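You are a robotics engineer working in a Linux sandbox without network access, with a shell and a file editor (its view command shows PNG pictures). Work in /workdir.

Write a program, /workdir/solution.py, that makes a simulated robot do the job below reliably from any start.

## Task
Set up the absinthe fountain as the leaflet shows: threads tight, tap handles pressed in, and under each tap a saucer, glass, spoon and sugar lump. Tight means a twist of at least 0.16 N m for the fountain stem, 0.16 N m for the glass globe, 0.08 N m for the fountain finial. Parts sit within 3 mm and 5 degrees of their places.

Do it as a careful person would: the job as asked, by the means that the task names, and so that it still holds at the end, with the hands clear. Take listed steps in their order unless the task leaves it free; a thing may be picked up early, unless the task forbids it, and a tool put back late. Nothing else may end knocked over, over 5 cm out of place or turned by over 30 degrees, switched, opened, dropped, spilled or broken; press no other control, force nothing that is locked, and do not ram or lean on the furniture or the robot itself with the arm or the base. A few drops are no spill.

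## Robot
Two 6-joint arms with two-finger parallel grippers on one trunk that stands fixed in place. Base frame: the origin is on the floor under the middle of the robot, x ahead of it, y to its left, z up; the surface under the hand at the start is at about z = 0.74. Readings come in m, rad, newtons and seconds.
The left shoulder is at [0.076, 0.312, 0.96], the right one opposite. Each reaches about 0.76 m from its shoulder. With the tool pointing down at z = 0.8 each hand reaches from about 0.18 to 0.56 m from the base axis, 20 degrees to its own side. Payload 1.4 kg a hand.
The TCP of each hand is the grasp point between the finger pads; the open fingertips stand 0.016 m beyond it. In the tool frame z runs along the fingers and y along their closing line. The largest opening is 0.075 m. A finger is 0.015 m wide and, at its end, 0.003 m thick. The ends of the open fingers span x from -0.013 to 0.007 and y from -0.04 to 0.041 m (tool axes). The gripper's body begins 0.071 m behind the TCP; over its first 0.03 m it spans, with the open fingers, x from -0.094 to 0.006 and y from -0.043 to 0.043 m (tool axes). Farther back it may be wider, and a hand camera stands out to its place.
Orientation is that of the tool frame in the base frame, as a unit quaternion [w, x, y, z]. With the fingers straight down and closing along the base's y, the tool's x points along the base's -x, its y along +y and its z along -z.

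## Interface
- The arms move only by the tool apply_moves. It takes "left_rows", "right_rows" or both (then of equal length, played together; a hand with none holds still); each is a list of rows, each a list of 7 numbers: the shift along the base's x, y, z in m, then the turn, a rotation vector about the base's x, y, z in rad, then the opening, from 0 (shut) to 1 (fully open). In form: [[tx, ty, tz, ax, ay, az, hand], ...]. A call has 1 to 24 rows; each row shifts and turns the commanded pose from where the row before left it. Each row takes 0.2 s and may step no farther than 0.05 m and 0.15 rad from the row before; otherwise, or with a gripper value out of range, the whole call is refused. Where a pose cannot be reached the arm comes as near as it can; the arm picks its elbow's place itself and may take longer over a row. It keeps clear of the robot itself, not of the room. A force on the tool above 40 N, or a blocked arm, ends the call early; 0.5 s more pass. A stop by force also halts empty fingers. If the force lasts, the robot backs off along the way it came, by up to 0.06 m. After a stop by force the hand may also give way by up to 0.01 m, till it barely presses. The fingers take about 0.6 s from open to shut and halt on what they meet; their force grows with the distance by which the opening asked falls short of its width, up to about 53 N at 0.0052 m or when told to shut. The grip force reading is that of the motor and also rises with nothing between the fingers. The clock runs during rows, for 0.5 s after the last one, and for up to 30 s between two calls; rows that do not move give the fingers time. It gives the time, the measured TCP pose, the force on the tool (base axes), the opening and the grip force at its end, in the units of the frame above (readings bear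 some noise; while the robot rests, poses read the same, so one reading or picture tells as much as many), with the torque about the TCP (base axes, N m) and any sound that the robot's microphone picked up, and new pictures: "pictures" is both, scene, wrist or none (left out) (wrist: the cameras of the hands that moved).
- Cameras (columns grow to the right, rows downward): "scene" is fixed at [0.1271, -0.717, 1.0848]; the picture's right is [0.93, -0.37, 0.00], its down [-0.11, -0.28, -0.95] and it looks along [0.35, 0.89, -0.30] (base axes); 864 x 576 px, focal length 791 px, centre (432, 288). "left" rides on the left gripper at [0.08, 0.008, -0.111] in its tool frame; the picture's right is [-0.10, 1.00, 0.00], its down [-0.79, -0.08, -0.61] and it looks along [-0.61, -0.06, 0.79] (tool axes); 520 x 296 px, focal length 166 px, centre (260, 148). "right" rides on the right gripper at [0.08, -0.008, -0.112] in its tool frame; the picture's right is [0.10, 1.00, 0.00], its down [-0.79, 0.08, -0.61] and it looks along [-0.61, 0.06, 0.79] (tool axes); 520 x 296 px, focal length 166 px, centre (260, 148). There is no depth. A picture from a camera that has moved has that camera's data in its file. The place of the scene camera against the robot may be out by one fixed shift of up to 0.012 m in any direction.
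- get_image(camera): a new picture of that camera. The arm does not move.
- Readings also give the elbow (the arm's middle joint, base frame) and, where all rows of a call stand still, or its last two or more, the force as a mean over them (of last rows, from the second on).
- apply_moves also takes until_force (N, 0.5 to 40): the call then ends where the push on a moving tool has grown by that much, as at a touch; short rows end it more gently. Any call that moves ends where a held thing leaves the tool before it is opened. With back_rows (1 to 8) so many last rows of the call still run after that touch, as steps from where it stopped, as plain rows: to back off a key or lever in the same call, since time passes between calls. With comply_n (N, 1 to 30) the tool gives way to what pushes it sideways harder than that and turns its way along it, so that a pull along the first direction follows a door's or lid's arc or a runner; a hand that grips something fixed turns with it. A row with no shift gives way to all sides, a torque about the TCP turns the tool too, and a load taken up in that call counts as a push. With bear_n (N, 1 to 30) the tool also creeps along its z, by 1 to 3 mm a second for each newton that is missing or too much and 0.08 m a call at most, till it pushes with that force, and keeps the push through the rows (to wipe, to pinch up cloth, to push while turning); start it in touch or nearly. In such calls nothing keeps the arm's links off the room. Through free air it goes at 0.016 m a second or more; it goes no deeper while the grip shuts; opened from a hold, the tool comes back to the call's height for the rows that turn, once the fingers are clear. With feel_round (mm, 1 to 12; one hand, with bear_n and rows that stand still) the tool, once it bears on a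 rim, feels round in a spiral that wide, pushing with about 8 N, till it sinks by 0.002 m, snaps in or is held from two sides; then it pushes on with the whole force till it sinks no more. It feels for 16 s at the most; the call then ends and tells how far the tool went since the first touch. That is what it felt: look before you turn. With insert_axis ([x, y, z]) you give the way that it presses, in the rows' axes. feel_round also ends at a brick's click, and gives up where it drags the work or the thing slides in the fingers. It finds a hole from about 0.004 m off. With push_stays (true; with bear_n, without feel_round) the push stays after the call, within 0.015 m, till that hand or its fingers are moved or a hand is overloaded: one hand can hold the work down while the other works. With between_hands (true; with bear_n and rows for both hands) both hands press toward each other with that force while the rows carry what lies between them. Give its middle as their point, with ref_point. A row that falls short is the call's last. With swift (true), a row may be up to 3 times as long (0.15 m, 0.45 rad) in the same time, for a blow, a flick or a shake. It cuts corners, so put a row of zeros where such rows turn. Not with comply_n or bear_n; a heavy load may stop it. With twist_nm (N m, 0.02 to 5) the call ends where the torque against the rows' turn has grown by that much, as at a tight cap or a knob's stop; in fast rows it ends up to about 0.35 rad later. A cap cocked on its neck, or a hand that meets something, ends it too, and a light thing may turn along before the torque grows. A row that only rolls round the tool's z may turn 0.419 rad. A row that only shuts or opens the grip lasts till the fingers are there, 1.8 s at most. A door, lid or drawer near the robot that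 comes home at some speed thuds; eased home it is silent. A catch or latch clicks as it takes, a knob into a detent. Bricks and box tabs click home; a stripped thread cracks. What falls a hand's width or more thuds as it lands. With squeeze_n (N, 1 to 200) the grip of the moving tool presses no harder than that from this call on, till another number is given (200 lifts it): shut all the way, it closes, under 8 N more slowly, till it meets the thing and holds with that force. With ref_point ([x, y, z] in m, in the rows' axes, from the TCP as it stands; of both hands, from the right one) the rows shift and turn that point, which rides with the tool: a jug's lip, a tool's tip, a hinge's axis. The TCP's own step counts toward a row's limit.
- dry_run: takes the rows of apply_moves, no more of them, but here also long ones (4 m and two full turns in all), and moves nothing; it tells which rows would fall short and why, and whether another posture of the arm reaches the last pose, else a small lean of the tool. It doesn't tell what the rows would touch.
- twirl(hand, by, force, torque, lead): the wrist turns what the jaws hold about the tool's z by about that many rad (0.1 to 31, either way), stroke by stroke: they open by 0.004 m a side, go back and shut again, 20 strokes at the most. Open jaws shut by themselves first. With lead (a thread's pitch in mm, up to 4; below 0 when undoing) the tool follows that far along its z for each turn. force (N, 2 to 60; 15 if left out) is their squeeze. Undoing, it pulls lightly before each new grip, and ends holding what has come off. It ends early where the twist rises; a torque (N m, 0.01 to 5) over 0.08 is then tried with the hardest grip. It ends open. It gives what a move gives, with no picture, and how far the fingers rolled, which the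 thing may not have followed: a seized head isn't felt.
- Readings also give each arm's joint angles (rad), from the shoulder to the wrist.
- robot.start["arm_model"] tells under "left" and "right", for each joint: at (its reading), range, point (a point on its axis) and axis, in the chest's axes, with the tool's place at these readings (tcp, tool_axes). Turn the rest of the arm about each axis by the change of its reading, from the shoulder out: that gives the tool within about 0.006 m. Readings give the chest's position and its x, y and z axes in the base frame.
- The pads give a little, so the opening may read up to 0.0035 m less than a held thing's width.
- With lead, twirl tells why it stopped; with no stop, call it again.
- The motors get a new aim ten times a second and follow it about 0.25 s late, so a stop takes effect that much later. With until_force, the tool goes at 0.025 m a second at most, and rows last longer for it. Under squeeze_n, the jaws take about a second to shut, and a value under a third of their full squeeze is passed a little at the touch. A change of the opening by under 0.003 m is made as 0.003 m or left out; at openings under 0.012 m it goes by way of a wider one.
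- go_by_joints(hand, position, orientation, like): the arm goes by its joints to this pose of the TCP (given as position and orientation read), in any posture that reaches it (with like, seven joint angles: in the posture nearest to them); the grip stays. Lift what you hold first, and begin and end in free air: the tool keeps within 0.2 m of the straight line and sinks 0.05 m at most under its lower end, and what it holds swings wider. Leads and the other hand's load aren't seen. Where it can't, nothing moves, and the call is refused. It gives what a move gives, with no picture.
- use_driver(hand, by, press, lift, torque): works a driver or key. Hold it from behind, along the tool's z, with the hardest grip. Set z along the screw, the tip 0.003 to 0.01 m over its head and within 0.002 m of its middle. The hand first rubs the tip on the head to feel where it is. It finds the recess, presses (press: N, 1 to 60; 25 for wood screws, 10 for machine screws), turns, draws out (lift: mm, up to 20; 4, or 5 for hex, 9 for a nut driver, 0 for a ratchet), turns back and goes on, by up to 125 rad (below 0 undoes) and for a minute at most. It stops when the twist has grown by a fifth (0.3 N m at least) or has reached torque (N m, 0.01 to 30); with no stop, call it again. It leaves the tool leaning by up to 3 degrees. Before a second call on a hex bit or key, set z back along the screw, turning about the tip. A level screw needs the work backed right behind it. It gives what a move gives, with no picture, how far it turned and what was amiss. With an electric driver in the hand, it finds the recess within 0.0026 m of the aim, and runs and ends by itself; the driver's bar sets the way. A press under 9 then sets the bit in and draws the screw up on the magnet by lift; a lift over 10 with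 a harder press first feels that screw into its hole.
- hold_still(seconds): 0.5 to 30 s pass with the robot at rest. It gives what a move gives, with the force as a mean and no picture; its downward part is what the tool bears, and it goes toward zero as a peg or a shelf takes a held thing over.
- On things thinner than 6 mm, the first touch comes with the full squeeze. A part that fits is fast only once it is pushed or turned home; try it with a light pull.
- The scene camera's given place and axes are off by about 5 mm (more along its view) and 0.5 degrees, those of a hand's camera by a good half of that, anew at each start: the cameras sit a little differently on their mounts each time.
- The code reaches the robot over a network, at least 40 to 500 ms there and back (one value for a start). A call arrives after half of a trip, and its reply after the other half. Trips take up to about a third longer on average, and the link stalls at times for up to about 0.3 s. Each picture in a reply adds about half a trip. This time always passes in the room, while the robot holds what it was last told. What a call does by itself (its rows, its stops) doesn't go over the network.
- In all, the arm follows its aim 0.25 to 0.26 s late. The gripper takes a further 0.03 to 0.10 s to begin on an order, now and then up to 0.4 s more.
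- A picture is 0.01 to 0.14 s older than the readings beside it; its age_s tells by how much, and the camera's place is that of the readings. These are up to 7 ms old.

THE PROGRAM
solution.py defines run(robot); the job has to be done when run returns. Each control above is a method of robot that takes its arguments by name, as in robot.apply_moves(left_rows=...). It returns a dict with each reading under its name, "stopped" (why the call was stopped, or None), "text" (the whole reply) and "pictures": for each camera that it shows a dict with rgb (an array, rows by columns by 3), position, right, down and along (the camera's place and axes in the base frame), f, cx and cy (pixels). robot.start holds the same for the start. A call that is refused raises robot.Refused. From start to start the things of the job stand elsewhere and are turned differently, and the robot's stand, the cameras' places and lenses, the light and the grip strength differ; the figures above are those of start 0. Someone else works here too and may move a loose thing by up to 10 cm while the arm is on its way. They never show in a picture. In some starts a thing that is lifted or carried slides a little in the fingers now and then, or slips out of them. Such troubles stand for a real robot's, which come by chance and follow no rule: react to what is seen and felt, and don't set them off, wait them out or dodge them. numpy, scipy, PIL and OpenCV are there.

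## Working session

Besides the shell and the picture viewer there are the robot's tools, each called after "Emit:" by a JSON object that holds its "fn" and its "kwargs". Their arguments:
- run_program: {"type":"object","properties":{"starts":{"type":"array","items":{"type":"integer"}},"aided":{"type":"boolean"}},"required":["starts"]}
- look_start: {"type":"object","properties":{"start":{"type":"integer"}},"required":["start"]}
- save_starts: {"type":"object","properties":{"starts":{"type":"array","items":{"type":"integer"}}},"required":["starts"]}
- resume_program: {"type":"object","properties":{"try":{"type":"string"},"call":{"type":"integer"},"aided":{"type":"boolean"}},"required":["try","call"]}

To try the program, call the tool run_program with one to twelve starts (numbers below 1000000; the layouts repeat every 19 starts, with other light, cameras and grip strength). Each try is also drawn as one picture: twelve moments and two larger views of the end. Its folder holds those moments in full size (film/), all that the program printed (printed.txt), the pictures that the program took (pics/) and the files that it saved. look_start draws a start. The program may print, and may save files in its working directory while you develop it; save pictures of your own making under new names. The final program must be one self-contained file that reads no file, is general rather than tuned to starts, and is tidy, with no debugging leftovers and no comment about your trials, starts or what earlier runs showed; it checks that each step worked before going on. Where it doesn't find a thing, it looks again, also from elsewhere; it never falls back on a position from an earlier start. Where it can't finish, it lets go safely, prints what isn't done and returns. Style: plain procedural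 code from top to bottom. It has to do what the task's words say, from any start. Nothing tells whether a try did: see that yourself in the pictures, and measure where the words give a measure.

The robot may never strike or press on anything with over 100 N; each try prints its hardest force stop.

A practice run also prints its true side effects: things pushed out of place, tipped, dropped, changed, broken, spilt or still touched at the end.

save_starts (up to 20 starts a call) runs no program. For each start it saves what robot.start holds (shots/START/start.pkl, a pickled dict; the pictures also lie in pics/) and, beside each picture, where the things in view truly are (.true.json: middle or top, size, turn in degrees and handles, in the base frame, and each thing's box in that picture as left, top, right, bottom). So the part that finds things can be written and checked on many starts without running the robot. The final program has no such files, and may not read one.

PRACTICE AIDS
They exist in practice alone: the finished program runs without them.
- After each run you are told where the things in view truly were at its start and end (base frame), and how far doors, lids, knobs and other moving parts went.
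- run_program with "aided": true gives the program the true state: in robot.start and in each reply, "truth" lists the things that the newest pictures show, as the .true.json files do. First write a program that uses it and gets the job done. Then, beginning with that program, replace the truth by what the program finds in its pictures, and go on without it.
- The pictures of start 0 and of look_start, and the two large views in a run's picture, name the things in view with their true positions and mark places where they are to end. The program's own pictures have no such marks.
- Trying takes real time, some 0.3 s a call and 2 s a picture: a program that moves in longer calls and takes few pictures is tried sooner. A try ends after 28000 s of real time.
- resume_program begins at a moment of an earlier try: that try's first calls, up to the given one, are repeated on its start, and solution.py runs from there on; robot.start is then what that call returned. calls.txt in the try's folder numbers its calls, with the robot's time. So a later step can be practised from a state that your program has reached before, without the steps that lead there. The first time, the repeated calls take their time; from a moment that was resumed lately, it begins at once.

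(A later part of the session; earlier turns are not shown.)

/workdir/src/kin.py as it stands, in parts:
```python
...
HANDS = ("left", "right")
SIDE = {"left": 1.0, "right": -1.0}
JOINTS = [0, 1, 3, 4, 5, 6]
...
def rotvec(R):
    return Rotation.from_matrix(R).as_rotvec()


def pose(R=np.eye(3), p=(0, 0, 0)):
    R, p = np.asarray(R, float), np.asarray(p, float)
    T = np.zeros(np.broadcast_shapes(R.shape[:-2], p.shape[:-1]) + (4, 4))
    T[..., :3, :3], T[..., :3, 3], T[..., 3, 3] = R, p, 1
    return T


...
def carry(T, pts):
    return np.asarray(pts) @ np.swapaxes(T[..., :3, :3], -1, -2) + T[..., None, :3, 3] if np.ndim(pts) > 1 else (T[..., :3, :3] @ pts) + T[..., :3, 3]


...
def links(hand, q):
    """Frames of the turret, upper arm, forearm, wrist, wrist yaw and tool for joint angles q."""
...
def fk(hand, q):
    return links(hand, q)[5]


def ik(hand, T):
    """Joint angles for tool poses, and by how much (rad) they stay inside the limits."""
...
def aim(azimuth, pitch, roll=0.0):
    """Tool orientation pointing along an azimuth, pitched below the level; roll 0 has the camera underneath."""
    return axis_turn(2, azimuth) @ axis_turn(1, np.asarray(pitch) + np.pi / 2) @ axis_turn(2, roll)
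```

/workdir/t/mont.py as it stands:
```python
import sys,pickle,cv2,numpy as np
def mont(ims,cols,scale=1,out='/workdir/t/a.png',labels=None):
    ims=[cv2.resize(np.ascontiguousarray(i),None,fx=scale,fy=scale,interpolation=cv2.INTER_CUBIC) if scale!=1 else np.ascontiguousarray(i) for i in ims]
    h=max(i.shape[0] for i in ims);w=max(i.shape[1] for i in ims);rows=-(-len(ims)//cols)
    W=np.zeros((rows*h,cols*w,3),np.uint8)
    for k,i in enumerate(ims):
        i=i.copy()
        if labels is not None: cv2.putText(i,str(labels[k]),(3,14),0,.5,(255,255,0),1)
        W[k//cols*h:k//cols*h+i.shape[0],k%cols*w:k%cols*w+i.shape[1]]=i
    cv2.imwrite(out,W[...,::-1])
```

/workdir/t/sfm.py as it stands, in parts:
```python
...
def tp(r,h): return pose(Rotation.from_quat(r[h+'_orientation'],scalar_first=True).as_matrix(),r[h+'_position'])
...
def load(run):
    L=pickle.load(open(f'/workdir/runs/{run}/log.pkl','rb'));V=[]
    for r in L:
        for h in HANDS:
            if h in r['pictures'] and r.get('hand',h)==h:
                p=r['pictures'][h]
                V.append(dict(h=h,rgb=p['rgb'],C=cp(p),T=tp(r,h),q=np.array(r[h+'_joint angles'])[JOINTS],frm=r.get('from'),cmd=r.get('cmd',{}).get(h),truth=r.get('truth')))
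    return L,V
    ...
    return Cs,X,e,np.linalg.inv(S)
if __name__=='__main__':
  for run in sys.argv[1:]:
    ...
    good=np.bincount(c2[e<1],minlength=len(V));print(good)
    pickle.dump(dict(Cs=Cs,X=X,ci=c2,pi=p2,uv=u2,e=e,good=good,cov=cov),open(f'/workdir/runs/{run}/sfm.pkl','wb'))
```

```bash
cd /workdir; cat > t/an2.py <<'E'
from sfm import *
def axes(h,q):
    Ls=links(h,q);s=SIDE[h]
    A=np.stack([-s*Ls[0][...,:3,2],Ls[1][...,:3,1],Ls[2][...,:3,1],Ls[3][...,:3,1],s*Ls[4][...,:3,2],-s*Ls[5][...,:3,2]],-2)
    P=np.stack([Ls[k][...,:3,3] for k in (0,1,2,3,4,4)],-2);return Ls,A,P
def torque(h,q):
    Ls,A,P=axes(h,q);tau=np.zeros(q.shape)
    for k,m,c in [(1,1.47,(0,0,.132)),(2,.98,(.12,0,.054)),(3,.47,(.06,0,0)),(4,.4,(0,0,0)),(5,.7,(-.035,0,-.09))]:
        x=carry(Ls[k],np.array(c,float))
        t=np.einsum('nji,nji->nj',A,np.cross(x[:,None]-P,[0,0,-9.81*m]));t[:,k+1:]=0;tau+=t
    return tau
if __name__=='__main__':
 for run in sys.argv[1:]:
    L,V=load(run);S=pickle.load(open(f'/workdir/runs/{run}/sfm.pkl','rb'))
    for h in HANDS:
        I=[i for i,v in enumerate(V) if v['h']==h and S['good'][i]>60 and v['frm'] is not None]
        C0=np.array([V[i]['C'] for i in I]);Ct=S['Cs'][I];q=np.array([V[i]['q'] for i in I]);c=C0[:,:3,3]
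        frm=np.array([V[i]['frm'] for i in I]);qc=ik(h,np.array([V[i]['cmd'] for i in I]))[0]
        y=np.c_[rotvec(Ct[:,:3,:3]@np.swapaxes(C0[:,:3,:3],1,2)),Ct[:,:3,3]-c]
        Ls,A,P=axes(h,q);tau=torque(h,q)
        Jq=np.swapaxes(np.concatenate([A,np.cross(A,c[:,None]-P)],2),1,2)
        def frame(T):
            a=np.swapaxes(T[:,:3,:3],1,2)
            return np.swapaxes(np.concatenate([np.concatenate([a,np.cross(a,(c-T[:,:3,3])[:,None])],2),np.concatenate([0*a,a],2)],1),1,2)
        base=frame(np.tile(pose(p=(.06,.3*SIDE[h],.9)),(len(c),1,1)));scale=np.c_[0*c,c-c.mean(0)][:,:,None]
        G=dict(gauge=(np.concatenate([base,scale],2),1),cam=(frame(C0),.005),off=(Jq,.05),flex=(Jq*tau[:,None],.02),lash=(Jq*np.tanh(tau/.03)[:,None],.02),dirn=(Jq*np.sign(qc-q)[:,None],.02),gain=(Jq*(q-q.mean(0))[:,None],.02),geo=(np.concatenate([frame(T) for T in Ls[:5]],2),.003))
        W=np.r_[[1/.002]*3,[1/.0007]*3]
        print(run,h,len(I))
        for names in ['off','off flex','off flex lash','off flex lash dirn','off flex lash dirn gain','off flex lash dirn geo']:
            names=['gauge','cam']+names.split()
            M=np.concatenate([G[n][0] for n in names],2);pr=np.concatenate([np.full(G[n][0].shape[2],G[n][1]) for n in names]);w=np.ones(len(y))
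            for it in range(8):
                Mw=(M*W[:,None]*w[:,None,None]).reshape(-1,M.shape[2]);x=np.linalg.solve(Mw.T@Mw+np.diag(pr**-2.),Mw.T@(y*W*w[:,None]).ravel())
                r=y-M@x;w=1/np.sqrt(1+((r*W)**2).mean(1)/4)
            print('  ',names[2:],'deg',1.48*np.degrees(np.median(abs(r[:,:3]),0)),'mm',1480*np.median(abs(r[:,3:]),0))
            if names[-1]=='dirn':
                k=0
                for n in names:
                    d=G[n][0].shape[2];print('        ',n,np.degrees(x[k:k+d]) if n not in('gauge','cam') else x[k:k+d]*1000);k+=d
E
cd t; python3 an2.py 004_start3 004_start6 004_start7
```

```text
004_start3 left 61
   ['off'] deg [0.2   0.241 0.158] mm [1.078 0.995 1.052]
   ['off', 'flex'] deg [0.095 0.131 0.154] mm [0.883 0.981 0.783]
   ['off', 'flex', 'lash'] deg [0.092 0.138 0.156] mm [0.761 0.998 0.883]
   ['off', 'flex', 'lash', 'dirn'] deg [0.089 0.13  0.136] mm [0.816 0.95  0.918]
         gauge [  7.766  -8.231 -11.688   3.348   5.807   3.246  -5.698]
         cam [ 1.353  0.171 -0.382 -1.615 -3.379  1.739]
         off [ 0.002 -0.163  0.441  0.129  0.263  1.87 ]
         flex [ 0.     0.042 -0.021  0.271  0.667 -0.376]
         lash [ 0.    -0.026  0.071  0.142  0.045  0.055]
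         dirn [-0.006 -0.004  0.012  0.015  0.009 -0.038]
   ['off', 'flex', 'lash', 'dirn', 'gain'] deg [0.092 0.121 0.145] mm [0.81  0.949 0.977]
   ['off', 'flex', 'lash', 'dirn', 'geo'] deg [0.086 0.134 0.126] mm [0.849 1.057 0.867]
004_start3 right 39
   ['off'] deg [0.146 0.13  0.177] mm [1.183 1.025 0.721]
   ['off', 'flex'] deg [0.042 0.123 0.14 ] mm [1.226 0.865 0.692]
   ['off', 'flex', 'lash'] deg [0.055 0.127 0.157] mm [1.206 0.891 0.698]
   ['off', 'flex', 'lash', 'dirn'] deg [0.059 0.139 0.11 ] mm [1.214 0.879 0.737]
         gauge [  7.767 -13.843 -17.427  -2.719   7.501  -3.896  -5.473]
         cam [-5.035  0.463 -0.701  1.887 -0.299 -3.084]
         off [-0.002 -0.195  0.708 -0.405 -1.536 -3.376]
         flex [ 0.     0.042 -0.011  0.252  0.905 -0.182]
         lash [ 0.    -0.031  0.113  0.034  0.021  0.076]
         dirn [-0.061 -0.001 -0.003  0.    -0.022 -0.007]
   ['off', 'flex', 'lash', 'dirn', 'gain'] deg [0.057 0.11  0.124] mm [1.22  0.764 0.744]
   ['off', 'flex', 'lash', 'dirn', 'geo'] deg [0.057 0.092 0.106] mm [1.136 0.779 0.802]
004_start6 left 59
   ['off'] deg [0.236 0.247 0.197] mm [0.85  0.852 0.802]
   ['off', 'flex'] deg [0.123 0.113 0.17 ] mm [1.033 0.842 0.782]
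   ['off', 'flex', 'lash'] deg [0.098 0.093 0.137] mm [1.048 0.913 0.716]
   ['off', 'flex', 'lash', 'dirn'] deg [0.098 0.099 0.145] mm [1.067 0.928 0.726]
         gauge [ -4.157 -29.732 -11.845   4.092  -0.559   0.3    -3.833]
         cam [ 2.834 -0.946 -0.615  1.517  0.375 -2.333]
         off [ 0.002  0.455  0.205  1.048  1.054 -0.559]
         flex [ 0.     0.042  0.019  0.398  0.314 -0.035]
         lash [0.    0.073 0.033 0.079 0.085 0.036]
         dirn [-0.027  0.008  0.01   0.001 -0.011 -0.022]
   ['off', 'flex', 'lash', 'dirn', 'gain'] deg [0.09  0.101 0.108] mm [0.818 0.899 0.735]
   ['off', 'flex', 'lash', 'dirn', 'geo'] deg [0.075 0.101 0.136] mm [0.826 0.992 0.725]
004_start6 right 55
   ['off'] deg [0.163 0.184 0.146] mm [0.844 0.781 0.604]
   ['off', 'flex'] deg [0.061 0.125 0.103] mm [0.854 0.722 0.537]
   ['off', 'flex', 'lash'] deg [0.055 0.114 0.128] mm [0.89  0.706 0.555]
   ['off', 'flex', 'lash', 'dirn'] deg [0.06  0.117 0.119] mm [0.835 0.708 0.538]
         gauge [ -1.854 -25.94   -3.791   8.386   1.025  -1.2    -1.398]
         cam [ 0.032  0.062  0.665 -3.253  0.807  5.878]
         off [-0.001 -0.012  0.22   3.167  0.169 -0.375]
         flex [ 0.     0.038  0.001  0.307  0.66  -0.226]
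         lash [ 0.    -0.002  0.035  0.507  0.071  0.035]
         dirn [-0.013 -0.01  -0.003  0.001  0.008  0.01 ]
   ['off', 'flex', 'lash', 'dirn', 'gain'] deg [0.068 0.105 0.107] mm [0.826 0.677 0.516]
   ['off', 'flex', 'lash', 'dirn', 'geo'] deg [0.06  0.093 0.104] mm [0.806 0.663 0.563]
004_start7 left 58
   ['off'] deg [0.225 0.184 0.136] mm [0.686 0.708 0.644]
   ['off', 'flex'] deg [0.072 0.106 0.146] mm [0.69  0.566 0.465]
   ['off', 'flex', 'lash'] deg [0.049 0.101 0.149] mm [0.698 0.626 0.495]
   ['off', 'flex', 'lash', 'dirn'] deg [0.055 0.094 0.113] mm [0.604 0.649 0.464]
         gauge [ -2.826  -4.323   0.199 -13.566   1.459   3.61  -10.917]
         cam [-0.709  0.661  0.738 -0.104 -1.309  8.745]
         off [-0.    -0.092  0.297 -3.279  0.43  -0.872]
         flex [0.    0.044 0.004 0.298 0.507 0.133]
         lash [ 0.    -0.015  0.047  0.06   0.133 -0.042]
         dirn [-0.055 -0.004 -0.009 -0.025  0.012 -0.019]
   ['off', 'flex', 'lash', 'dirn', 'gain'] deg [0.049 0.091 0.103] mm [0.615 0.619 0.489]
   ['off', 'flex', 'lash', 'dirn', 'geo'] deg [0.046 0.097 0.118] mm [0.623 0.614 0.482]
004_start7 right 45
   ['off'] deg [0.106 0.267 0.144] mm [1.414 1.015 0.922]
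   ['off', 'flex'] deg [0.092 0.102 0.14 ] mm [1.232 1.037 0.904]
   ['off', 'flex', 'lash'] deg [0.088 0.106 0.139] mm [1.213 1.023 0.881]
   ['off', 'flex', 'lash', 'dirn'] deg [0.093 0.1   0.143] mm [1.046 1.027 1.003]
         gauge [ -5.274  -3.281  -8.009  -1.178   3.05    2.95  -10.703]
         cam [ 3.089 -2.524 -1.226  1.252  2.815  2.236]
         off [-0.001  0.222 -0.298 -0.168 -0.893  2.881]
         flex [0.    0.032 0.073 0.335 0.32  0.087]
         lash [ 0.     0.036 -0.048  0.06  -0.13   0.096]
         dirn [-0.014  0.045 -0.003  0.023 -0.013  0.005]
   ['off', 'flex', 'lash', 'dirn', 'gain'] deg [0.093 0.115 0.123] mm [1.063 1.026 0.908]
   ['off', 'flex', 'lash', 'dirn', 'geo'] deg [0.087 0.106 0.139] mm [0.983 0.902 0.781]
```

```bash
cd /workdir
cat > t/an3.py <<'E'
from sfm import *
import cv2
from an2 import torque
img=np.full((600,1500,3),255,np.uint8)
for k,run in enumerate(sys.argv[1:]):
    L,V=load(run)
    for h in HANDS:
        W=[v for v in V if v['h']==h and v['frm'] is not None]
        q=np.array([ik(h,v['T'])[0] for v in W]);qc=np.array([ik(h,v['cmd'])[0] for v in W]);fr=np.array([v['frm'] for v in W])
        e=(q-qc)*1000;s=np.sign(qc-fr)*(abs(qc-fr)>.03)
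        print(run,h,'lag',(e*s).sum(0)/abs(s).sum(0),'sd',np.sqrt(((e-s*(e*s).sum(0)/abs(s).sum(0))**2).mean(0)),'mean',e.mean(0))
        for j in range(6):
            for a,b in zip(qc[:,j]-fr[:,j],e[:,j]): cv2.circle(img,(int(250+500*(j%3)+a*200),int(150+300*(j//3)-b*8)),2,[(255,0,0),(0,0,255)][h=='left'],-1)
for j in range(6): cv2.line(img,(500*(j%3)+10,150+300*(j//3)),(500*(j%3)+490,150+300*(j//3)),(0,0,0))
cv2.imwrite('a.png',img)
E
cd t; python3 an3.py 004_start3 004_start6 004_start7
```

```text
004_start3 left lag [-0.06  -4.112 -5.787  4.387 -2.615 -1.69 ] sd [ 5.42  18.636 36.712 18.533  4.642  5.283] mean [ 1.334 -6.31  13.54  -6.811  0.872 -0.636]
004_start3 right lag [-2.797 -2.982 -6.842 -2.643 -3.508 -2.314] sd [ 5.655 12.396 22.125 14.434  4.682  7.501] mean [-1.189  1.741  1.764 -5.749 -0.815  1.229]
004_start6 left lag [-1.978 -2.563  3.645 -1.357 -3.582 -2.643] sd [ 5.918 11.701 23.613 14.578  4.177  8.003] mean [ 1.909  1.624 -6.005  5.541 -0.094  4.587]
004_start6 right lag [-1.724 -3.381 -3.102  0.953 -2.364 -1.921] sd [4.382 7.814 8.564 9.717 4.753 3.795] mean [-0.164  0.855  2.879 -3.895 -0.382 -0.977]
004_start7 left lag [-1.397 -3.293 -3.293 -2.797 -3.298 -1.857] sd [ 2.411  9.767 15.976  8.738  3.317  3.756] mean [ 0.396  1.605  0.757 -0.185  0.252  0.58 ]
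004_start7 right lag [-2.331 -1.689 -7.393 17.37  -3.649  3.306] sd [ 14.32   38.155  86.889 101.372  29.892  28.041] mean [ -8.132 -18.628  45.393 -85.267  15.35  -11.449]
```

View /workdir/t/a.png

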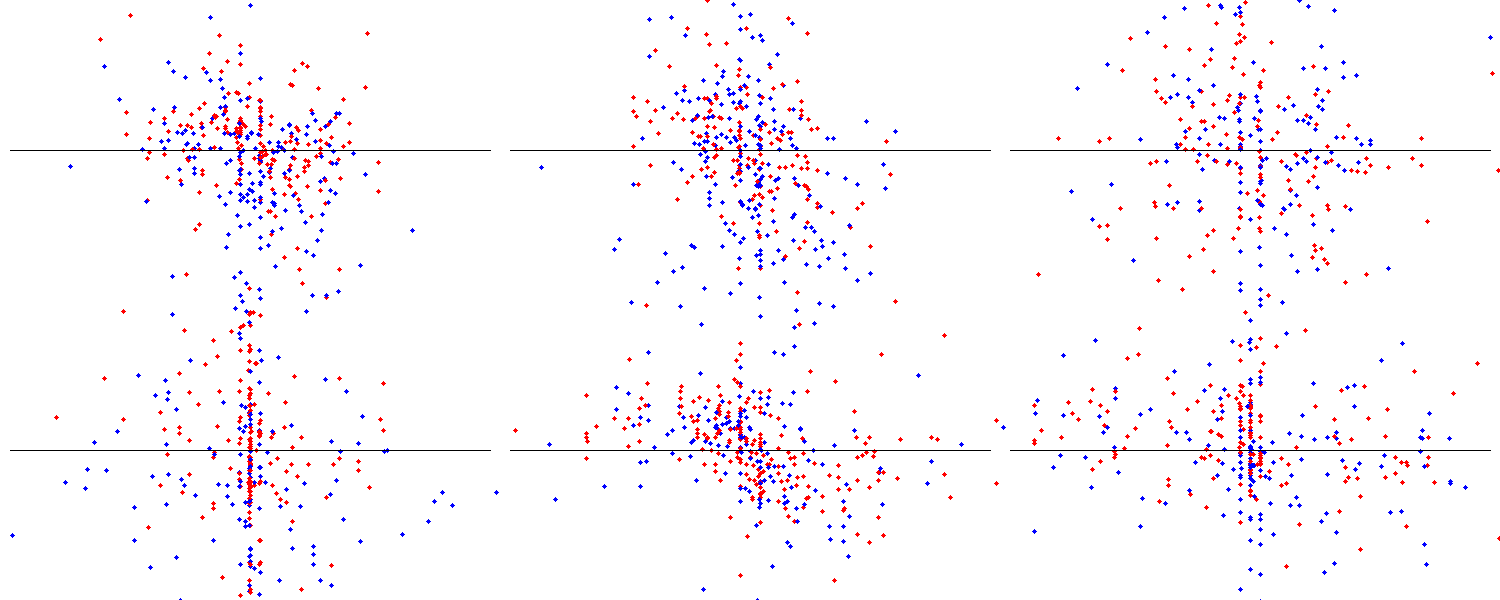

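```bash
cd /workdir/t; cat > an4.py <<'E'
from sfm import *
for run,h in [('004_start6','right'),('004_start7','right')]:
    L,V=load(run)
    W=[r for r in L if r.get('hand')==h]
    for r in W[:26]:
        T=tp(r,h);c=r['cmd'][h];q=ik(h,c)[0]
        print(r['clock'],((T[:3,3]-c[:3,3])*1000).round(1),(rotvec(T[:3,:3]@c[:3,:3].T)*1000).round(0),((np.array(r[h+'_joint angles'])[JOINTS]-q)*1000).round(0),np.sign(q-r['from']).astype(int),[l for l in r['text'].split('\n') if not l.startswith(('left','right_','chest','clock','right joints'))])
E
python3 an4.py | cut -c1-260
```

```text
189.4 [-0.1  1.6 -1. ] [ 1.  1. -1.] [ 5.  1.  5. -5. -1.  4.] [ 1  1  1 -1 -1 -1] []
192.0 [-0.9  0.4 -2. ] [-6.  2. -3.] [  2.  -5.  11. -12.   7.   5.] [ 1 -1  1 -1 -1  1] []
194.8 [-1.2 -1.3  0.8] [-5. -5.  0.] [-5. -7.  3.  7.  3. -8.] [ 1  1 -1  1 -1  1] []
197.3 [ 0.6 -1.   1.8] [-1. -2. -8.] [-4. -7.  4. -5.  5.  9.] [ 1  1  1 -1 -1 -1] []
200.3 [-0.9 -0.6  0.5] [-0.  3.  1.] [-0. -2.  3.  2. -3.  0.] [ 1 -1 -1  1  1  1] []
203.1 [0.9 1.9 0.9] [3. 0. 6.] [  2.   9. -11.  -0.  -4.   2.] [-1 -1  1 -1  1  1] []
205.5 [-1.2  0.3  0.2] [  5. -10.   1.] [  3.   3.   7. -19.   3.  -2.] [ 1  1  1 -1  1  1] []
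207.7 [-1.6  0.5 -1.7] [-4. -0. -0.] [ 4. -0.  5. -4.  5. -4.] [-1  1 -1 -1 -1  0] []
209.9 [ 0.6  1.9 -0.6] [ 2. -2. -1.] [ 4.  8. -6. -5.  6. -1.] [ 1  1  1 -1  1  0] []
212.1 [-2.8  0.5 -0.7] [-6.  3.  2.] [ 7. -7.  7.  6.  3. -2.] [-1 -1 -1  1  1  0] []
215.5 [ 1.2 -0.  -0.7] [-3. 10. -3.] [-0. -3. -3. 14.  3.  3.] [-1 -1 -1 -1 -1 -1] []
218.9 [-0.2 -0.9  5.1] [ 6. -8. -1.] [ -0. -14.   2.   2.  -1.  -1.] [1 1 1 1 1 1] []
222.1 [-0.5  0.3 -5.1] [-2. 10. -1.] [ 0.  5.  9. -7. -2.  6.] [ 1 -1 -1  1  1 -1] []
225.5 [ 0.4 -1.2 -4.1] [-2. 11.  2.] [ -7.   1.  13.  -8. -13.  -6.] [ 1 -1 -1  1  1 -1] []
227.8 [ 1.2 -0.8  2.1] [ 1. -7.  1.] [-1. -6.  2. -5.  0. -6.] [-1  1  1 -1 -1 -1] []
230.0 [-0.9  0.2  1.1] [ 4. -7.  7.] [ 2. -9.  7. -6. -2. -4.] [-1  1 -1  1 -1  1] []
232.0 [1.9 0.8 4.1] [ 3. -6. -1.] [-0. -4. -8.  3. -2.  1.] [-1  1  1 -1 -1 -1] []
234.4 [ 0.4 -1.2 -0.2] [-2.  3.  0.] [-3.  2. -3.  9. -3. -3.] [ 1 -1  1 -1  1  1] []
236.4 [ 0.7 -1.8  0.6] [ 0. -3. -5.] [-6. -6.  2.  4.  1. -4.] [-1 -1  1  1 -1  1] []
239.9 [-1.6  1.6 -2.2] [-3. 10.  4.] [9. 2. 0. 6. 4. 2.] [-1 -1  1 -1  1 -1] []
243.5 [-0.  -1.5 -1.6] [-0.  1. -3.] [-6.  3.  6. -9. -1.  1.] [ 1  1  1 -1 -1 -1] []
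246.9 [-0.3 -0.1 -1.9] [-4. -2.  3.] [-2.  2.  7. -7. -6. -4.] [-1 -1 -1  1  1  1] []
250.3 [ 0.8  1.2 -1.5] [-4. 11.  2.] [ 5.  6. -6. 13.  3. -2.] [-1 -1 -1 -1 -1 -1] []
253.7 [0.  1.1 2.3] [ 2. -5. -0.] [ 6. -0. -4. -0.  4. -1.] [1 1 1 1 1 1] []
258.7 [ 0.4 -2.   0.1] [ 1. -4. -0.] [-6. -1.  5. -4. -4. -3.] [ 1  1 -1 -1 -1  1] []
260.9 [ 1.8 -0.6 -1.3] [ 4. -8.  0.] [ -6.  27.   1. -35.  -8.  -2.] [-1 -1  1 -1  1  1] []
157.0 [ 1.1 -1.  -0.7] [-5. -3. -0.] [-1.  3. -3. -4.  3.  1.] [ 1 -1  1  1 -1  1] []
160.5 [0.1 0.8 0.2] [-5.  0.  6.] [ 3. -3. -2.  0.  3.  1.] [-1  1  1  1 -1  1] []
162.3 [ 1.4  0.3 -2.5] [1. 2. 1.] [  4.   3.   5. -14.   3.   7.] [-1 -1 -1 -1 -1  1] []
164.2 [ 0.3  2.3 -0.9] [-7.  0.  1.] [  2. -11.  18. -18.   5.   6.] [-1  1 -1  1 -1  1] []
166.1 [ 1.4 -2.1  3.5] [-9. -9. -7.] [-1. -8. -3. -8. -7. 10.] [ 1  1  1  1  1 -1] []
167.8 [ 1.4 -0.3 -2.2] [ 5. -2.  1.] [ 4.  9. -2. -4. -4.  2.] [-1 -1 -1  1  1  1] []
170.4 [-0.8 -2.2 -2.6] [ 3.  3. -1.] [-6.  4.  1.  3.  2. -8.] [ 1 -1 -1  0 -1  1] []
172.5 [ 1.  -0.3  0.5] [ 1. -3. -4.] [ 2.  0. -1. -4. -2.  8.] [ 1 -1  1 -1  1  0] []
175.4 [-0.1 -0.1 -0. ] [1. 4. 1.] [ 0.  2. -2.  3.  2. -1.] [ 1  1  1  1 -1 -1] []
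177.4 [ 1.4 -0.   1.4] [ 2.  0. -9.] [ 0. -6. -0.  3. -9.  5.] [ 1 -1  1  1  1 -1] []
179.9 [ 8.1 -3.9 -1.3] [-13. -70. -30.] [-16. -13. -12. -28. -24. -18.] [-1 -1 -1 -1 -1 -1] []
182.8 [10.4 -4.9 -0.9] [-18. -81. -36.] [-16. -20. -19. -32. -30. -12.] [1 1 1 1 1 1] []
184.4 [ 9.2 -4.2 -1.7] [-11. -78. -17.] [-11.  -8.  -5. -58. -19.  -9.] [ 1 -1 -1 -1  1  1] []
187.1 [10.5 -5.2 -3.6] [-53. -59. -17.] [  3.  -2.  27. -96.  38.  -4.] [ 1 -1 -1 -1  1  1] []
189.2 [11.5 -4.5 -0.3] [-31. -81.   6.] [-11.   6. -15. -50.  32. -29.] [ 1 -1  1  1  1  0] []
191.9 [10.4 -4.7 -2.2] [-69. -47. -31.] [  26.  -11.   41. -132.   59.   29.] [-1 -1 -1 -1 -1  0] []
193.8 [ 8.4 -4.3 -0.7] [-49. -71. -25.] [   3.   -4.   29. -101.   40.   -8.] [ 1  1  1 -1  1  1] []
195.8 [ 9.  -3.7 -3. ] [-42. -67. -36.] [   6.  -25.   62. -124.   46.   11.] [-1  1 -1  1 -1  0] []
197.3 [ 9.6 -3.3 -1.7] [-52. -54. -34.] [  16.  -10.   41. -110.   55.   11.] [-1 -1  1 -1  1  0] []
199.6 [ 8.2 -3.5 -1.6] [-41. -72.  -7.] [  1. -13.  23. -76.  34. -13.] [ 1  1 -1  1  1 -1] []
201.4 [ 8.4 -2.1 -2.2] [-46. -62. -19.] [  6. -16.  39. -96.  42.   3.] [-1  1 -1 -1 -1  1] []
203.3 [10.3 -3.7 -1.5] [-62. -62.  -7.] [  8.  -6.   5. -90.  39.  15.] [-1 -1  1  1 -1  1] []
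206.2 [10.5 -3.4 -3.4] [-66. -47. -10.] [ 12.  -1.  -0. -81.  49.  20.] [-1 -1 -1 -1 -1 -1] []
209.1 [ 8.8 -4.4  0. ] [-58. -61.  -8.] [  5.  -8.   2. -80.  35.  10.] [1 1 1 1 1 1] []
211.8 [10.  -4.8 -0. ] [ -6. -73. -44.] [ -18.  -11.   37. -110.   24.   11.] [ 1 -1  1 -1 -1 -1] []
214.4 [10.1 -3.4 -1. ] [ -0. -85.  -1.] [-18.  -4.  19. -67.  24. -41.] [ 1  1  1 -1  1  0] []
```

```bash
cd /workdir; cat > t/ex3.py <<'E'
import os,time,pickle
LOG=[]
def tp(r,h): return pose(Rotation.from_quat(r[h+'_orientation'],scalar_first=True).as_matrix(),r[h+'_position'])
def run(robot):
    np.set_printoptions(precision=1,suppress=True,linewidth=200)
    cmd={h:tp(robot.start,h) for h in HANDS}
    def show(tag,r,h):
        M=tp(r,h);T=cmd[h]
        print(tag,r['clock'],(M[:3,3]-T[:3,3])*1000,1000*rotvec(M[:3,:3]@T[:3,:3].T),'q',((np.array(r[h+'_joint angles'])[JOINTS]-ik(h,T)[0])*1000).round().astype(int),'F',r[h+'_force'],r.get(h+'_mean force',''),r['stopped'] or '')
    def go(h,T,tag='',g=0.,n=1,still=2,**k):
        q0,_=ik(h,cmd[h]);q1,m=ik(h,T)
        while True:
            Ts=fk(h,q0+np.linspace(0,1,n+1)[:,None]*(q1-q0))
            d=np.diff(Ts[:,:3,3],axis=0);a=rotvec(Ts[1:,:3,:3]@np.swapaxes(Ts[:-1,:3,:3],1,2))
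            if np.linalg.norm(d,axis=1).max()<.04 and np.linalg.norm(a,axis=1).max()<.14: break
            n+=1
        rows=np.c_[d,a,np.full(n,g)].tolist()+[[0]*6+[g]]*still
        for i in range(0,len(rows),24):
            r=robot.apply_moves(**{h+'_rows':rows[i:i+24]},pictures='none',**k)
        cmd[h]=T
        if tag: show(tag,r,h)
        return r
    h='left';D=np.radians
    T0=pose(aim(.2,D(50)),(.42,.36,.95))
    go(h,T0,'arrive');show('hold',robot.hold_still(seconds=2),h)
    for ax in (0,1,2):
        for s in [1]*6+[-1]*6:
            go(h,pose(p=np.eye(3)[ax]*s*.001)@cmd[h],f'step{ax}{s:+d}',still=0)
    for n in (2,10,20):
        for k in range(3):
            go(h,pose(p=(.02*k-.02,0,.04))@T0)
            go(h,pose(p=(0,0,.02))@T0)
            go(h,T0,f'down n{n}',n=n)
    for k in range(3):
        go(h,pose(aim(k*.3-.3,D(70)),(.35,.3,1.0)))
        r=go(h,T0,'far')
        for i in range(4):
            M=tp(r,h);r=go(h,pose(T0[:3,:3]@M[:3,:3].T@cmd[h][:3,:3],cmd[h][:3,3]+T0[:3,3]-M[:3,3]),still=0)
            M=tp(r,h);print('   corr',(M[:3,3]-T0[:3,3])*1000,1000*rotvec(M[:3,:3]@T0[:3,:3].T))
    T1=pose(aim(0,D(85)),(.43,.19,.81))
    go(h,pose(p=(0,0,.1))@T1);go(h,T1,'over')
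    for k in range(14):
        r=go(h,pose(p=(0,0,-.004))@cmd[h],'press z=%.4f'%(cmd[h][2,3]-.004))
    go(h,T1,'over')
    for f in (2,4,8):
        r=go(h,pose(p=(0,0,-.06))@T1,'until',n=15,until_force=f);print(r[h+'_position']);show('hold',robot.hold_still(seconds=1),h)
        if f==2: print(r['text'])
        cmd[h]=tp(r,h);go(h,T1,'back')
    r=go(h,pose(p=(0,0,-.02))@T1)
    r=robot.apply_moves(left_rows=[[0]*7]*15,bear_n=6,pictures='none');print(r['text'])
    r=robot.apply_moves(left_rows=[[0]*7]*3,pictures='none');show('after',r,h)
    r=robot.apply_moves(left_rows=[[0,0,.02,0,0,0,0]]*3,pictures='none');print(r[h+'_position'])
E
cat src/kin.py t/ex3.py > solution.py
```

```text
(no output)
```

Emit:
{"fn": "run_program", "kwargs": {"starts": [6]}}

```text
start 6: the program ran to its end; ended at 176 s after 113 calls; force stops 0; side effects: none; picture: runs/005_start6/film.png
truly, at the start (base frame, m): marble plinth middle [0.428, 0.261, 0.756], turned -89.0 degrees; tap bar middle [0.32, 0.272, 0.777], turned -88.0 degrees; rubber washer middle [0.312, 0.476, 0.757], turned -101.0 degrees; ice guard middle [0.485, -0.05, 0.796], turned 23.0 degrees; fountain lid middle [0.489, -0.145, 0.758], turned -9.0 degrees; bistro saucer middle [0.302, 0.702, 0.75], turned 97.0 degrees; absinthe glass middle [0.59, 0.603, 0.802], turned 105.0 degrees; absinthe spoon middle [0.447, 0.585, 0.753], turned 178.0 degrees; sugar lump middle [0.323, -0.24, 0.752], turned -80.0 degrees; bistro saucer middle [0.49, 0.738, 0.75], turned -104.0 degrees; absinthe glass middle [0.643, 0.713, 0.802], turned 162.0 degrees; absinthe spoon middle [0.444, 0.505, 0.753], turned 178.0 degrees; sugar lump middle [0.338, -0.27, 0.752], turned -50.0 degrees; fountain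 stem middle [0.633, 0.492, 0.86], turned -97.0 degrees; glass globe middle [0.607, -0.061, 0.81], turned -87.0 degrees; fountain finial middle [0.556, -0.268, 0.751], turned 1.0 degrees
truly, at the end (base frame, m): marble plinth middle [0.428, 0.261, 0.756], turned -89.0 degrees; tap bar middle [0.32, 0.272, 0.777], turned -88.0 degrees; rubber washer middle [0.312, 0.476, 0.757], turned -101.0 degrees; ice guard middle [0.485, -0.05, 0.796], turned 23.0 degrees; fountain lid middle [0.489, -0.145, 0.758], turned -9.0 degrees; bistro saucer middle [0.302, 0.702, 0.75], turned 97.0 degrees; absinthe glass middle [0.59, 0.603, 0.802], turned 105.0 degrees; absinthe spoon middle [0.447, 0.585, 0.753], turned 178.0 degrees; sugar lump middle [0.323, -0.24, 0.752], turned -80.0 degrees; bistro saucer middle [0.49, 0.738, 0.75], turned -104.0 degrees; absinthe glass middle [0.643, 0.713, 0.802], turned 162.0 degrees; absinthe spoon middle [0.444, 0.505, 0.753], turned 178.0 degrees; sugar lump middle [0.338, -0.27, 0.752], turned -50.0 degrees; fountain stem middle [0.633, 0.492, 0.86], turned -97.0 degrees; glass globe middle [0.607, -0.061, 0.81], turned -87.0 degrees; fountain finial middle [0.556, -0.268, 0.751], turned 1.0 degrees
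5, 1.285, 1.564, 0.346]
right_elbow: [0.1589, -0.2649, 1.21]
left joints allow a turn about the tool's z of: [2.443, -1.745]
chest position: [-0.0001, 0.0001, 0.96]
chest axes: [[1.0, 0.0, 0.0], [0.0, 1.0, 0.0], [0.0, 0.0, 1.0]]
stopped in row 4 (left hand): the force on the tool changed by as much as was asked; the commanded pose now lies on the row's line, as far along as the tool got
back 154.3 [-1.2  0.7 -1.9] [3.8 5.2 4.2] q [0 6 1 1 3 3] F [0.1, 0.3, -0.5] [-0.17, -0.36, -0.97] 
until 157.4 [ 2.5  0.2 27.2] [-4.   1.2 -0.2] q [ -4 -51 -36  86  -4  -3] F [-0.8, 0.6, -0.1]  stopped in row 12 (left hand): the force on the tool changed by as much as was asked; the commanded pose now lies on the row's line, as far along as the tool got
[0.4325, 0.1902, 0.7772]
hold 159.2 [ 2.6  0.6 27.1] [-4.   1.2 -0.2] q [ -4 -51 -36  86  -4  -4] F [1.4, -0.9, 0.3] [0.33, -0.26, 0.07] 
back 160.7 [-0.5  1.1 -2.9] [-2.   7.2 -0.1] q [-4  8  1 -3 -4 -4] F [-0.9, 0.3, -0.5] [-0.02, -0.17, -0.95] 
until 164.2 [ 0.7  0.6 27.6] [-4.   1.2 -0.2] q [ -4 -58 -25  83  -4  -3] F [0.1, 0.6, -0.5]  stopped in row 13 (left hand): the force on the tool changed by as much as was asked; the commanded pose now lies on the row's line, as far along as the tool got
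[0.4307, 0.1906, 0.7776]
hold 166.0 [ 0.4 -0.1 26.9] [-1.9  3.2 -2.1] q [ -2 -56 -25  83  -4  -3] F [-1.0, -0.2, 0.8] [-1.01, 0.4, 0.27] 
back 167.5 [ 0.7  0.6 -3.9] [ 6.1  5.2 -1.7] q [ 0 15 -6 -1  3 -3] F [0.8, 0.0, -0.9] [0.91, -0.39, -0.67] 
clock: 172.7
left_position: [0.4346, 0.1884, 0.7757]
left_orientation: [0.045, 0.001, 0.999, 0.002]
left_force: [-1.6, 0.7, 6.7]
left_mean force: [-1.21, 0.57, 4.65]
left_moment: [-0.01, 0.01, -0.01]
left_finger_gap: 0.0
left_grip_force: 41.7
left_joint angles: [0.271, 0.747, 0.0, 1.627, 0.681, 1.597, 0.269]
left_elbow: [0.2518, 0.247, 1.1542]
right_position: [0.3526, -0.1779, 0.959]
right_orientation: [0.001, 0.0, 1.0, 0.003]
right_force: [0.4, -0.6, 0.0]
right_mean force: [-0.09, -0.07, 0.03]
right_moment: [-0.02, 0.0, -0.02]
right_finger_gap: 0.0749
right_grip_force: 0.1
right_joint angles: [0.346, 0.328, 0.0, 1.525, 1.285, 1.564, 0.346]
right_elbow: [0.1589, -0.2649, 1.21]
left joints allow a turn about the tool's z of: [2.443, -1.745]
chest position: [-0.0002, 0.0001, 0.96]
chest axes: [[1.0, 0.0, 0.0001], [0.0, 1.0, 0.0], [-0.0001, 0.0, 1.0]]
after 174.2 [  4.6  -1.6 -14.3] [ 4.1 -2.8 -1.8] q [  2  44 -14 -32   3   1] F [-1.2, 1.3, 6.2] [-1.73, 0.79, 6.37] 
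[0.4343, 0.1884, 0.8209]
```

```bash
cd /workdir; grep -v '^right\|^chest\|elbow' runs/005_start6/printed.txt | tr -s ' ' | cut -c1-330
```

```text
arrive 2.3 [ 1.1 -0.2 -0.8] [-2.8 0.3 -4.8] q [-3 6 -3 -2 -7 -3] F [0.5, 1.1, -0.1] [1.81, 0.64, 0.22] 
hold 5.2 [ 1.1 -0.2 -0.9] [-2.8 0.3 -4.8] q [-3 6 -3 -2 -7 -3] F [0.8, 0.1, 0.2] [0.75, 0.41, 0.09] 
step0+1 6.2 [ 0.1 -0.1 -0.9] [-2.8 0.3 -4.8] q [-3 2 0 -2 -7 -4] F [0.0, -0.2, 1.0] 
step0+1 7.2 [-0.8 -0.4 -0.9] [-2.8 0.3 -4.8] q [-2 -2 4 -2 -6 -4] F [-0.1, 0.4, 0.5] 
step0+1 8.3 [-1.8 -0.4 -0.9] [-2.8 0.3 -4.8] q [-2 -6 7 -2 -7 -5] F [1.2, 0.0, -0.4] 
step0+1 9.3 [-2.2 -0.3 -0.7] [-2.8 0.3 -4.8] q [-3 -8 10 -1 -8 -5] F [-1.1, 0.2, -0.6] 
step0+1 10.3 [-1.7 -0.1 -1.8] [-2.8 0.3 -4.8] q [-3 -4 9 -2 -7 -5] F [0.1, -0.2, -0.4] 
step0+1 11.3 [-1.3 0. -1.5] [-2.2 1.1 -6.9] q [-4 -3 8 -4 -8 -6] F [0.2, 0.7, 0.0] 
step0-1 12.4 [-0.3 0. -1.4] [-2.2 1.1 -6.9] q [-3 0 4 -2 -7 -5] F [-0.7, -0.6, -0.4] 
step0-1 13.4 [ 0.6 0.1 -1.3] [-2.2 1.1 -6.9] q [-3 3 1 -2 -7 -5] F [0.6, 0.8, -0.4] 
step0-1 14.4 [ 0.8 0.4 -0.3] [-2.6 -1.6 -4.9] q [-4 1 -1 -3 -7 -5] F [0.5, -0.6, -0.4] 
step0-1 15.5 [0.5 0.6 0.5] [-1.3 -3.3 -2.4] q [-4 0 1 -3 -7 -4] F [1.1, -0.2, 0.2] 
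step0-1 16.5 [0.7 0.2 0.8] [-2.5 -3.4 -5. ] q [-3 1 -1 -3 -6 -4] F [0.6, 0.6, 0.3] 
step0-1 17.5 [ 1.3 -0.1 0.9] [-2.5 -3.4 -5. ] q [-1 1 -1 -3 -6 -3] F [1.1, 0.5, -0.3] 
step1+1 18.5 [ 1.2 -0.6 0.9] [-1.3 -3.3 -2.4] q [ 1 0 -1 -3 -4 -1] F [0.5, 0.3, -0.4] 
step1+1 19.5 [ 0.4 -0.6 -0.4] [-1.5 -1.4 -2.3] q [ 1 0 2 -3 -2 0] F [-0.2, -0.3, 0.0] 
step1+1 20.5 [ 0.2 -0.5 0. ] [-1.5 -1.4 -2.3] q [ 1 -1 2 -3 -2 0] F [0.9, -0.5, 0.2] 
step1+1 21.6 [ 0.1 -0.2 -0.2] [-0.3 -1.3 0.2] q [-1 -2 3 -3 -2 0] F [0.0, -0.2, 0.1] 
step1+1 22.6 [ 0. -0.6 -0.2] [-0.3 -1.3 0.2] q [ 0 -2 4 -3 -1 1] F [-0.5, -0.7, -0.4] 
step1+1 23.6 [-0.1 -1.4 -0.1] [-0.9 -1.4 2.1] q [ 4 -3 4 -3 2 5] F [-0.4, -1.0, -0.4] 
step1-1 24.7 [-0.1 -0.6 -0.1] [-0.3 -1.3 0.2] q [ 0 -2 4 -3 0 3] F [0.8, 0.1, 0.1] 
step1-1 25.7 [ 0.1 -0.6 0. ] [-0.3 -1.3 0.2] q [ 1 -2 3 -2 -2 1] F [-1.0, 0.3, -0.3] 
step1-1 26.7 [0.1 0. 0.1] [-1.5 -1.4 -2.3] q [-1 -1 2 -2 -4 -2] F [0.2, 0.2, 0.1] 
step1-1 27.8 [0.1 0.3 0. ] [-1.5 -1.4 -2.3] q [-3 0 2 -2 -4 -2] F [-0.7, 1.0, -0.2] 
step1-1 28.8 [0.2 1.5 0.6] [-1.2 -4. -2.2] q [-6 -2 1 -2 -7 -7] F [1.2, 0.7, 0.0] 
step1-1 29.8 [0.1 0.3 0.2] [-1.2 -4. -2.2] q [-3 -1 1 -2 -6 -3] F [-0.7, 0.7, 0.6] 
step2+1 30.9 [-0.3 0.2 -0.6] [-1.5 -1.4 -2.3] q [-3 -1 4 -5 -6 -3] F [0.5, 0.0, -0.8] 
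step2+1 31.9 [-0.6 0.1 -1.2] [-1.6 0.4 -2.3] q [-3 0 5 -5 -6 -3] F [0.0, 0.2, -1.7] 
step2+1 32.9 [-0.9 -0.3 -2.1] [-1.6 0.4 -2.3] q [-1 1 8 -8 -4 -2] F [-0.2, 0.0, 0.0] 
step2+1 33.9 [-1.1 -0.2 -2.7] [-1.9 3. -2.4] q [-1 1 9 -6 -4 -2] F [-0.3, 0.3, 0.4] 
step2+1 35.0 [-1.3 -0.2 -2.3] [-1.9 3. -2.4] q [-1 -2 8 -5 -4 -2] F [-0.7, 0.5, -1.0] 
step2+1 36.0 [-0.7 -0.4 -1.9] [-1.9 3. -2.4] q [-1 1 6 -4 -4 -2] F [0.2, 0.3, -0.7] 
step2-1 37.0 [-0.7 -0.3 -0.8] [-1.8 2.3 -2.2] q [-1 -2 3 0 -4 0] F [-0.8, -0.5, -0.7] 
step2-1 38.0 [-0.4 -1.1 0.5] [-1.5 -1.4 -2.3] q [ 2 -3 0 2 -2 0] F [0.1, -0.2, 0.8] 
step2-1 39.0 [-0.5 -0.9 1.1] [-1.5 -1.4 -2.3] q [ 1 -3 -2 5 -2 0] F [-0.5, 0.5, 0.0] 
step2-1 40.1 [-0.3 -0.8 1. ] [-1.5 -1.4 -2.3] q [ 1 -4 0 2 -2 0] F [-0.1, 0.1, -0.5] 
step2-1 41.1 [ 0.7 -0.8 1.7] [-1.3 -3.3 -2.4] q [ 2 -1 -3 0 -2 0] F [0.4, 0.1, 0.8] 
step2-1 42.2 [ 0. -0.2 1.8] [-0. -3.9 0.3] q [-1 -2 -3 5 -2 0] F [-0.9, -0.8, 1.0] 
down n2 46.8 [2.1 0. 1.3] [-1.9 -4.1 -0.4] q [ 1 5 -8 0 -2 0] F [-0.9, 0.0, -1.0] [0.15, 0.06, 0.86] 
down n2 51.3 [-1.7 -0.6 1.7] [ 0.2 -5.7 0.3] q [ -1 -11 6 2 -2 0] F [0.2, -0.1, 0.8] [0.56, 0.17, 1.1] 
down n2 56.0 [-0.6 -0.1 1.9] [-0. -3.9 0.3] q [-1 -8 1 4 0 2] F [0.0, -0.5, -0.5] [0.82, -0.27, 0.74] 
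down n10 62.4 [-0.8 -0.2 0.9] [-1.5 -1.4 -2.3] q [-1 -6 3 2 -2 -2] F [0.0, -0.4, -0.2] [0.24, 0.29, 0.39] 
down n10 68.5 [0.6 0.3 2.2] [-1.9 -4.1 -0.4] q [-3 -2 -4 4 -2 -2] F [-0.2, -0.3, 0.6] [-0.11, -0.03, 0.85] 
down n10 74.8 [ 0.3 -0.5 2.3] [-1. -5.9 -2.3] q [ 1 -4 -3 2 -2 0] F [1.2, 0.1, 0.8] [-0.08, -0.12, 1.38] 
down n20 83.0 [0.3 0.1 1.8] [-1. -5.9 -2.3] q [-1 -4 -1 2 -2 -2] F [0.1, -0.7, 0.3] [-0.37, 0.12, 0.2] 
down n20 91.1 [ 0. -0.2 2.2] [-0. -3.9 0.3] q [-1 -4 -3 4 -2 0] F [0.0, -0.2, 0.2] [0.99, 0.31, 0.82] 
down n20 99.4 [-0.3 -0.4 3. ] [ 0.2 -5.7 0.3] q [ 1 -8 -3 5 0 2] F [0.4, 0.7, -0.5] [0.02, -0.31, 0.56] 
far 103.8 [-0.6 -1.9 2.5] [-2.4 2.9 -6.8] q [ 2 -2 -8 16 -4 -2] F [0.0, 0.2, 0.9] [-0.32, -0.08, -0.1] 
 corr [-0.2 0.8 -1. ] [ 5.6 -3.3 2.4]
 corr [-1.1 -0.1 -1.7] [-0.5 0.5 0.3]
 corr [0.1 0.5 1. ] [-0.7 -3.9 2.2]
 corr [0.4 0.7 0.7] [-0.3 -1.3 0.2]
far 111.6 [ 0.5 -1.2 -1. ] [-3.3 -1.6 -3. ] q [ 2 1 4 -7 -2 2] F [0.6, -0.6, -0.4] [0.21, 0.13, 0.47] 
 corr [-0.1 0.1 -1.3] [-2.1 -1.5 -0.5]
 corr [-1.2 0.9 -0.6] [5.4 5.6 0.4]
 corr [-0.7 0.9 0.1] [2.8 5.3 1.6]
 corr [1.7 0.6 1.5] [ 0.6 -10.2 0.3]
far 119.4 [-1.9 0.3 0.9] [ 1.2 -3.8 2.9] q [ -1 -11 10 -2 0 0] F [0.3, -0.2, 0.4] [1.29, 0.09, 0.93] 
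 corr [ 0.4 0.5 -1.3] [-1.3 2.3 2.2]
 corr [ 0.4 -1. -1.2] [-2.1 4.8 -2.3]
 corr [0.9 0.5 0.8] [-0. -3.9 0.3]
 corr [ 0.9 -0.4 0.7] [ 0.7 -3.8 -1.5]
over 127.7 [ 0.6 -1.8 5.4] [-0.1 -6.8 2. ] q [ 5 -12 -6 9 3 6] F [-0.3, 0.9, 0.7] [-0.25, 0.09, 0.22] 
press z=0.8060 129.1 [ 0.4 -1.5 3.8] [ 1.9 -4.8 2.1] q [ 5 -8 -3 7 3 6] F [-0.1, 1.1, 0.5] [-0.68, 0.12, 0.75] 
press z=0.8020 130.6 [ 0.5 -1.3 5. ] [ 1.9 -6.8 2.1] q [ 3 -12 -5 10 3 6] F [0.4, 0.1, 0.3] [0.12, -0.26, 0.72] 
press z=0.7980 132.1 [ 0.9 -1.4 4.4] [ 1.9 -4.8 2.1] q [ 3 -9 -6 9 3 6] F [-0.4, -0.4, 0.3] [-0.48, 0.22, 0.3] 
press z=0.7940 133.5 [ 0.8 -1.3 3.2] [ 1.9 -4.8 2.1] q [ 3 -6 -4 5 3 6] F [-0.3, -0.8, 0.5] [-0.2, 0.02, 0.63] 
press z=0.7900 135.0 [ 1.6 -1.1 2.3] [ 1.8 -6.8 4.1] q [ 2 -3 -6 2 3 6] F [-0.2, -0.4, 0.7] [0.03, -0.01, 0.95] 
press z=0.7860 136.4 [ 0.9 -0.8 2.7] [ 1.8 -4.8 4.1] q [ 2 -6 -3 4 3 4] F [-0.5, 0.5, -0.1] [-0.28, -0.45, 0.63] 
press z=0.7820 137.8 [ 0.8 -0.6 2.3] [ 1.8 -4.8 4.1] q [ 2 -5 -1 2 3 4] F [0.4, -0.8, 0.0] [0.3, -0.05, 0.51] 
press z=0.7780 139.2 [ 1.2 -1.3 3. ] [ 1.9 -6.8 2.1] q [ 3 -6 -4 4 3 6] F [-0.3, 0.4, 1.4] [-0.6, 0.04, 0.58] 
press z=0.7740 140.7 [ 1.4 -1.6 3.4] [ 1.9 -4.8 2.1] q [ 3 -6 -7 9 3 6] F [0.3, 0.0, -0.5] [-0.28, -0.18, 0.7] 
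press z=0.7700 142.1 [ 1.2 -1. 6.3] [ 1.8 -6.8 4.1] q [ 2 -13 -5 14 3 4] F [-0.8, 0.4, 2.6] [-1.12, 0.34, 4.06] 
press z=0.7660 143.6 [ 1.3 -0.8 10. ] [ 1.8 -6.8 4.1] q [ 2 -22 -8 23 3 4] F [-1.4, -0.9, 4.3] [-0.94, -0.23, 5.16] 
press z=0.7620 145.0 [ 1.3 -0.7 13.8] [ 1.8 -6.8 4.1] q [ 2 -29 -11 35 3 4] F [-1.3, 0.6, 6.6] [-1.47, 0.03, 7.09] 
press z=0.7580 146.4 [ 1.4 -0.8 17.1] [ 1.8 -6.8 4.1] q [ 2 -38 -13 47 3 4] F [-2.0, 0.8, 8.3] [-1.79, 0.06, 9.09] 
press z=0.7540 147.8 [ 1.3 -0.9 20.8] [ 1.8 -4.8 4.1] q [ 2 -47 -16 56 3 4] F [-2.2, -0.5, 9.8] [-2.1, 0.23, 10.39] 
over 149.5 [-1. 0.7 -1.4] [3.8 5.2 4.2] q [0 4 1 1 3 3] F [-0.4, 0.2, 0.0] [-0.53, -0.11, -0.79] 
until 151.0 [-0.5 -0.5 54.4] [ 1.9 -2.8 2.1] q [ 2 -115 -46 160 3 4] F [0.9, -0.1, -0.6] stopped in row 4 (left hand): the force on the tool changed by as much as was asked; the commanded pose now lies on the row's line, as far along as the tool got
[0.4295, 0.1895, 0.8044]
hold 152.8 [-1.2 0.1 54.5] [3.9 3.2 2.2] q [ 2 -115 -46 165 3 3] F [0.4, 0.1, 0.6] [-0.23, -0.12, -0.21] 
clock: 151.0
left_position: [0.4295, 0.1895, 0.8044]
left_orientation: [0.045, -0.001, 0.999, 0.001]
left_force: [0.9, -0.1, -0.6]
left_moment: [-0.03, 0.02, 0.01]
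left_finger_gap: 0.0
left_grip_force: 41.7
left_joint angles: [0.271, 0.674, 0.0, 1.627, 0.756, 1.597, 0.272]
left joints allow a turn about the tool's z of: [2.443, -1.745]
stopped in row 4 (left hand): the force on the tool changed by as much as was asked; the commanded pose now lies on the row's line, as far along as the tool got
back 154.3 [-1.2 0.7 -1.9] [3.8 5.2 4.2] q [0 6 1 1 3 3] F [0.1, 0.3, -0.5] [-0.17, -0.36, -0.97] 
until 157.4 [ 2.5 0.2 27.2] [-4. 1.2 -0.2] q [ -4 -51 -36 86 -4 -3] F [-0.8, 0.6, -0.1] stopped in row 12 (left hand): the force on the tool changed by as much as was asked; the commanded pose now lies on the row's line, as far along as the tool got
[0.4325, 0.1902, 0.7772]
hold 159.2 [ 2.6 0.6 27.1] [-4. 1.2 -0.2] q [ -4 -51 -36 86 -4 -4] F [1.4, -0.9, 0.3] [0.33, -0.26, 0.07] 
back 160.7 [-0.5 1.1 -2.9] [-2. 7.2 -0.1] q [-4 8 1 -3 -4 -4] F [-0.9, 0.3, -0.5] [-0.02, -0.17, -0.95] 
until 164.2 [ 0.7 0.6 27.6] [-4. 1.2 -0.2] q [ -4 -58 -25 83 -4 -3] F [0.1, 0.6, -0.5] stopped in row 13 (left hand): the force on the tool changed by as much as was asked; the commanded pose now lies on the row's line, as far along as the tool got
[0.4307, 0.1906, 0.7776]
hold 166.0 [ 0.4 -0.1 26.9] [-1.9 3.2 -2.1] q [ -2 -56 -25 83 -4 -3] F [-1.0, -0.2, 0.8] [-1.01, 0.4, 0.27] 
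back 167.5 [ 0.7 0.6 -3.9] [ 6.1 5.2 -1.7] q [ 0 15 -6 -1 3 -3] F [0.8, 0.0, -0.9] [0.91, -0.39, -0.67] 
clock: 172.7
left_position: [0.4346, 0.1884, 0.7757]
left_orientation: [0.045, 0.001, 0.999, 0.002]
left_force: [-1.6, 0.7, 6.7]
left_mean force: [-1.21, 0.57, 4.65]
left_moment: [-0.01, 0.01, -0.01]
left_finger_gap: 0.0
left_grip_force: 41.7
left_joint angles: [0.271, 0.747, 0.0, 1.627, 0.681, 1.597, 0.269]
left joints allow a turn about the tool's z of: [2.443, -1.745]
after 174.2 [ 4.6 -1.6 -14.3] [ 4.1 -2.8 -1.8] q [ 2 44 -14 -32 3 1] F [-1.2, 1.3, 6.2] [-1.73, 0.79, 6.37] 
[0.4343, 0.1884, 0.8209]
```

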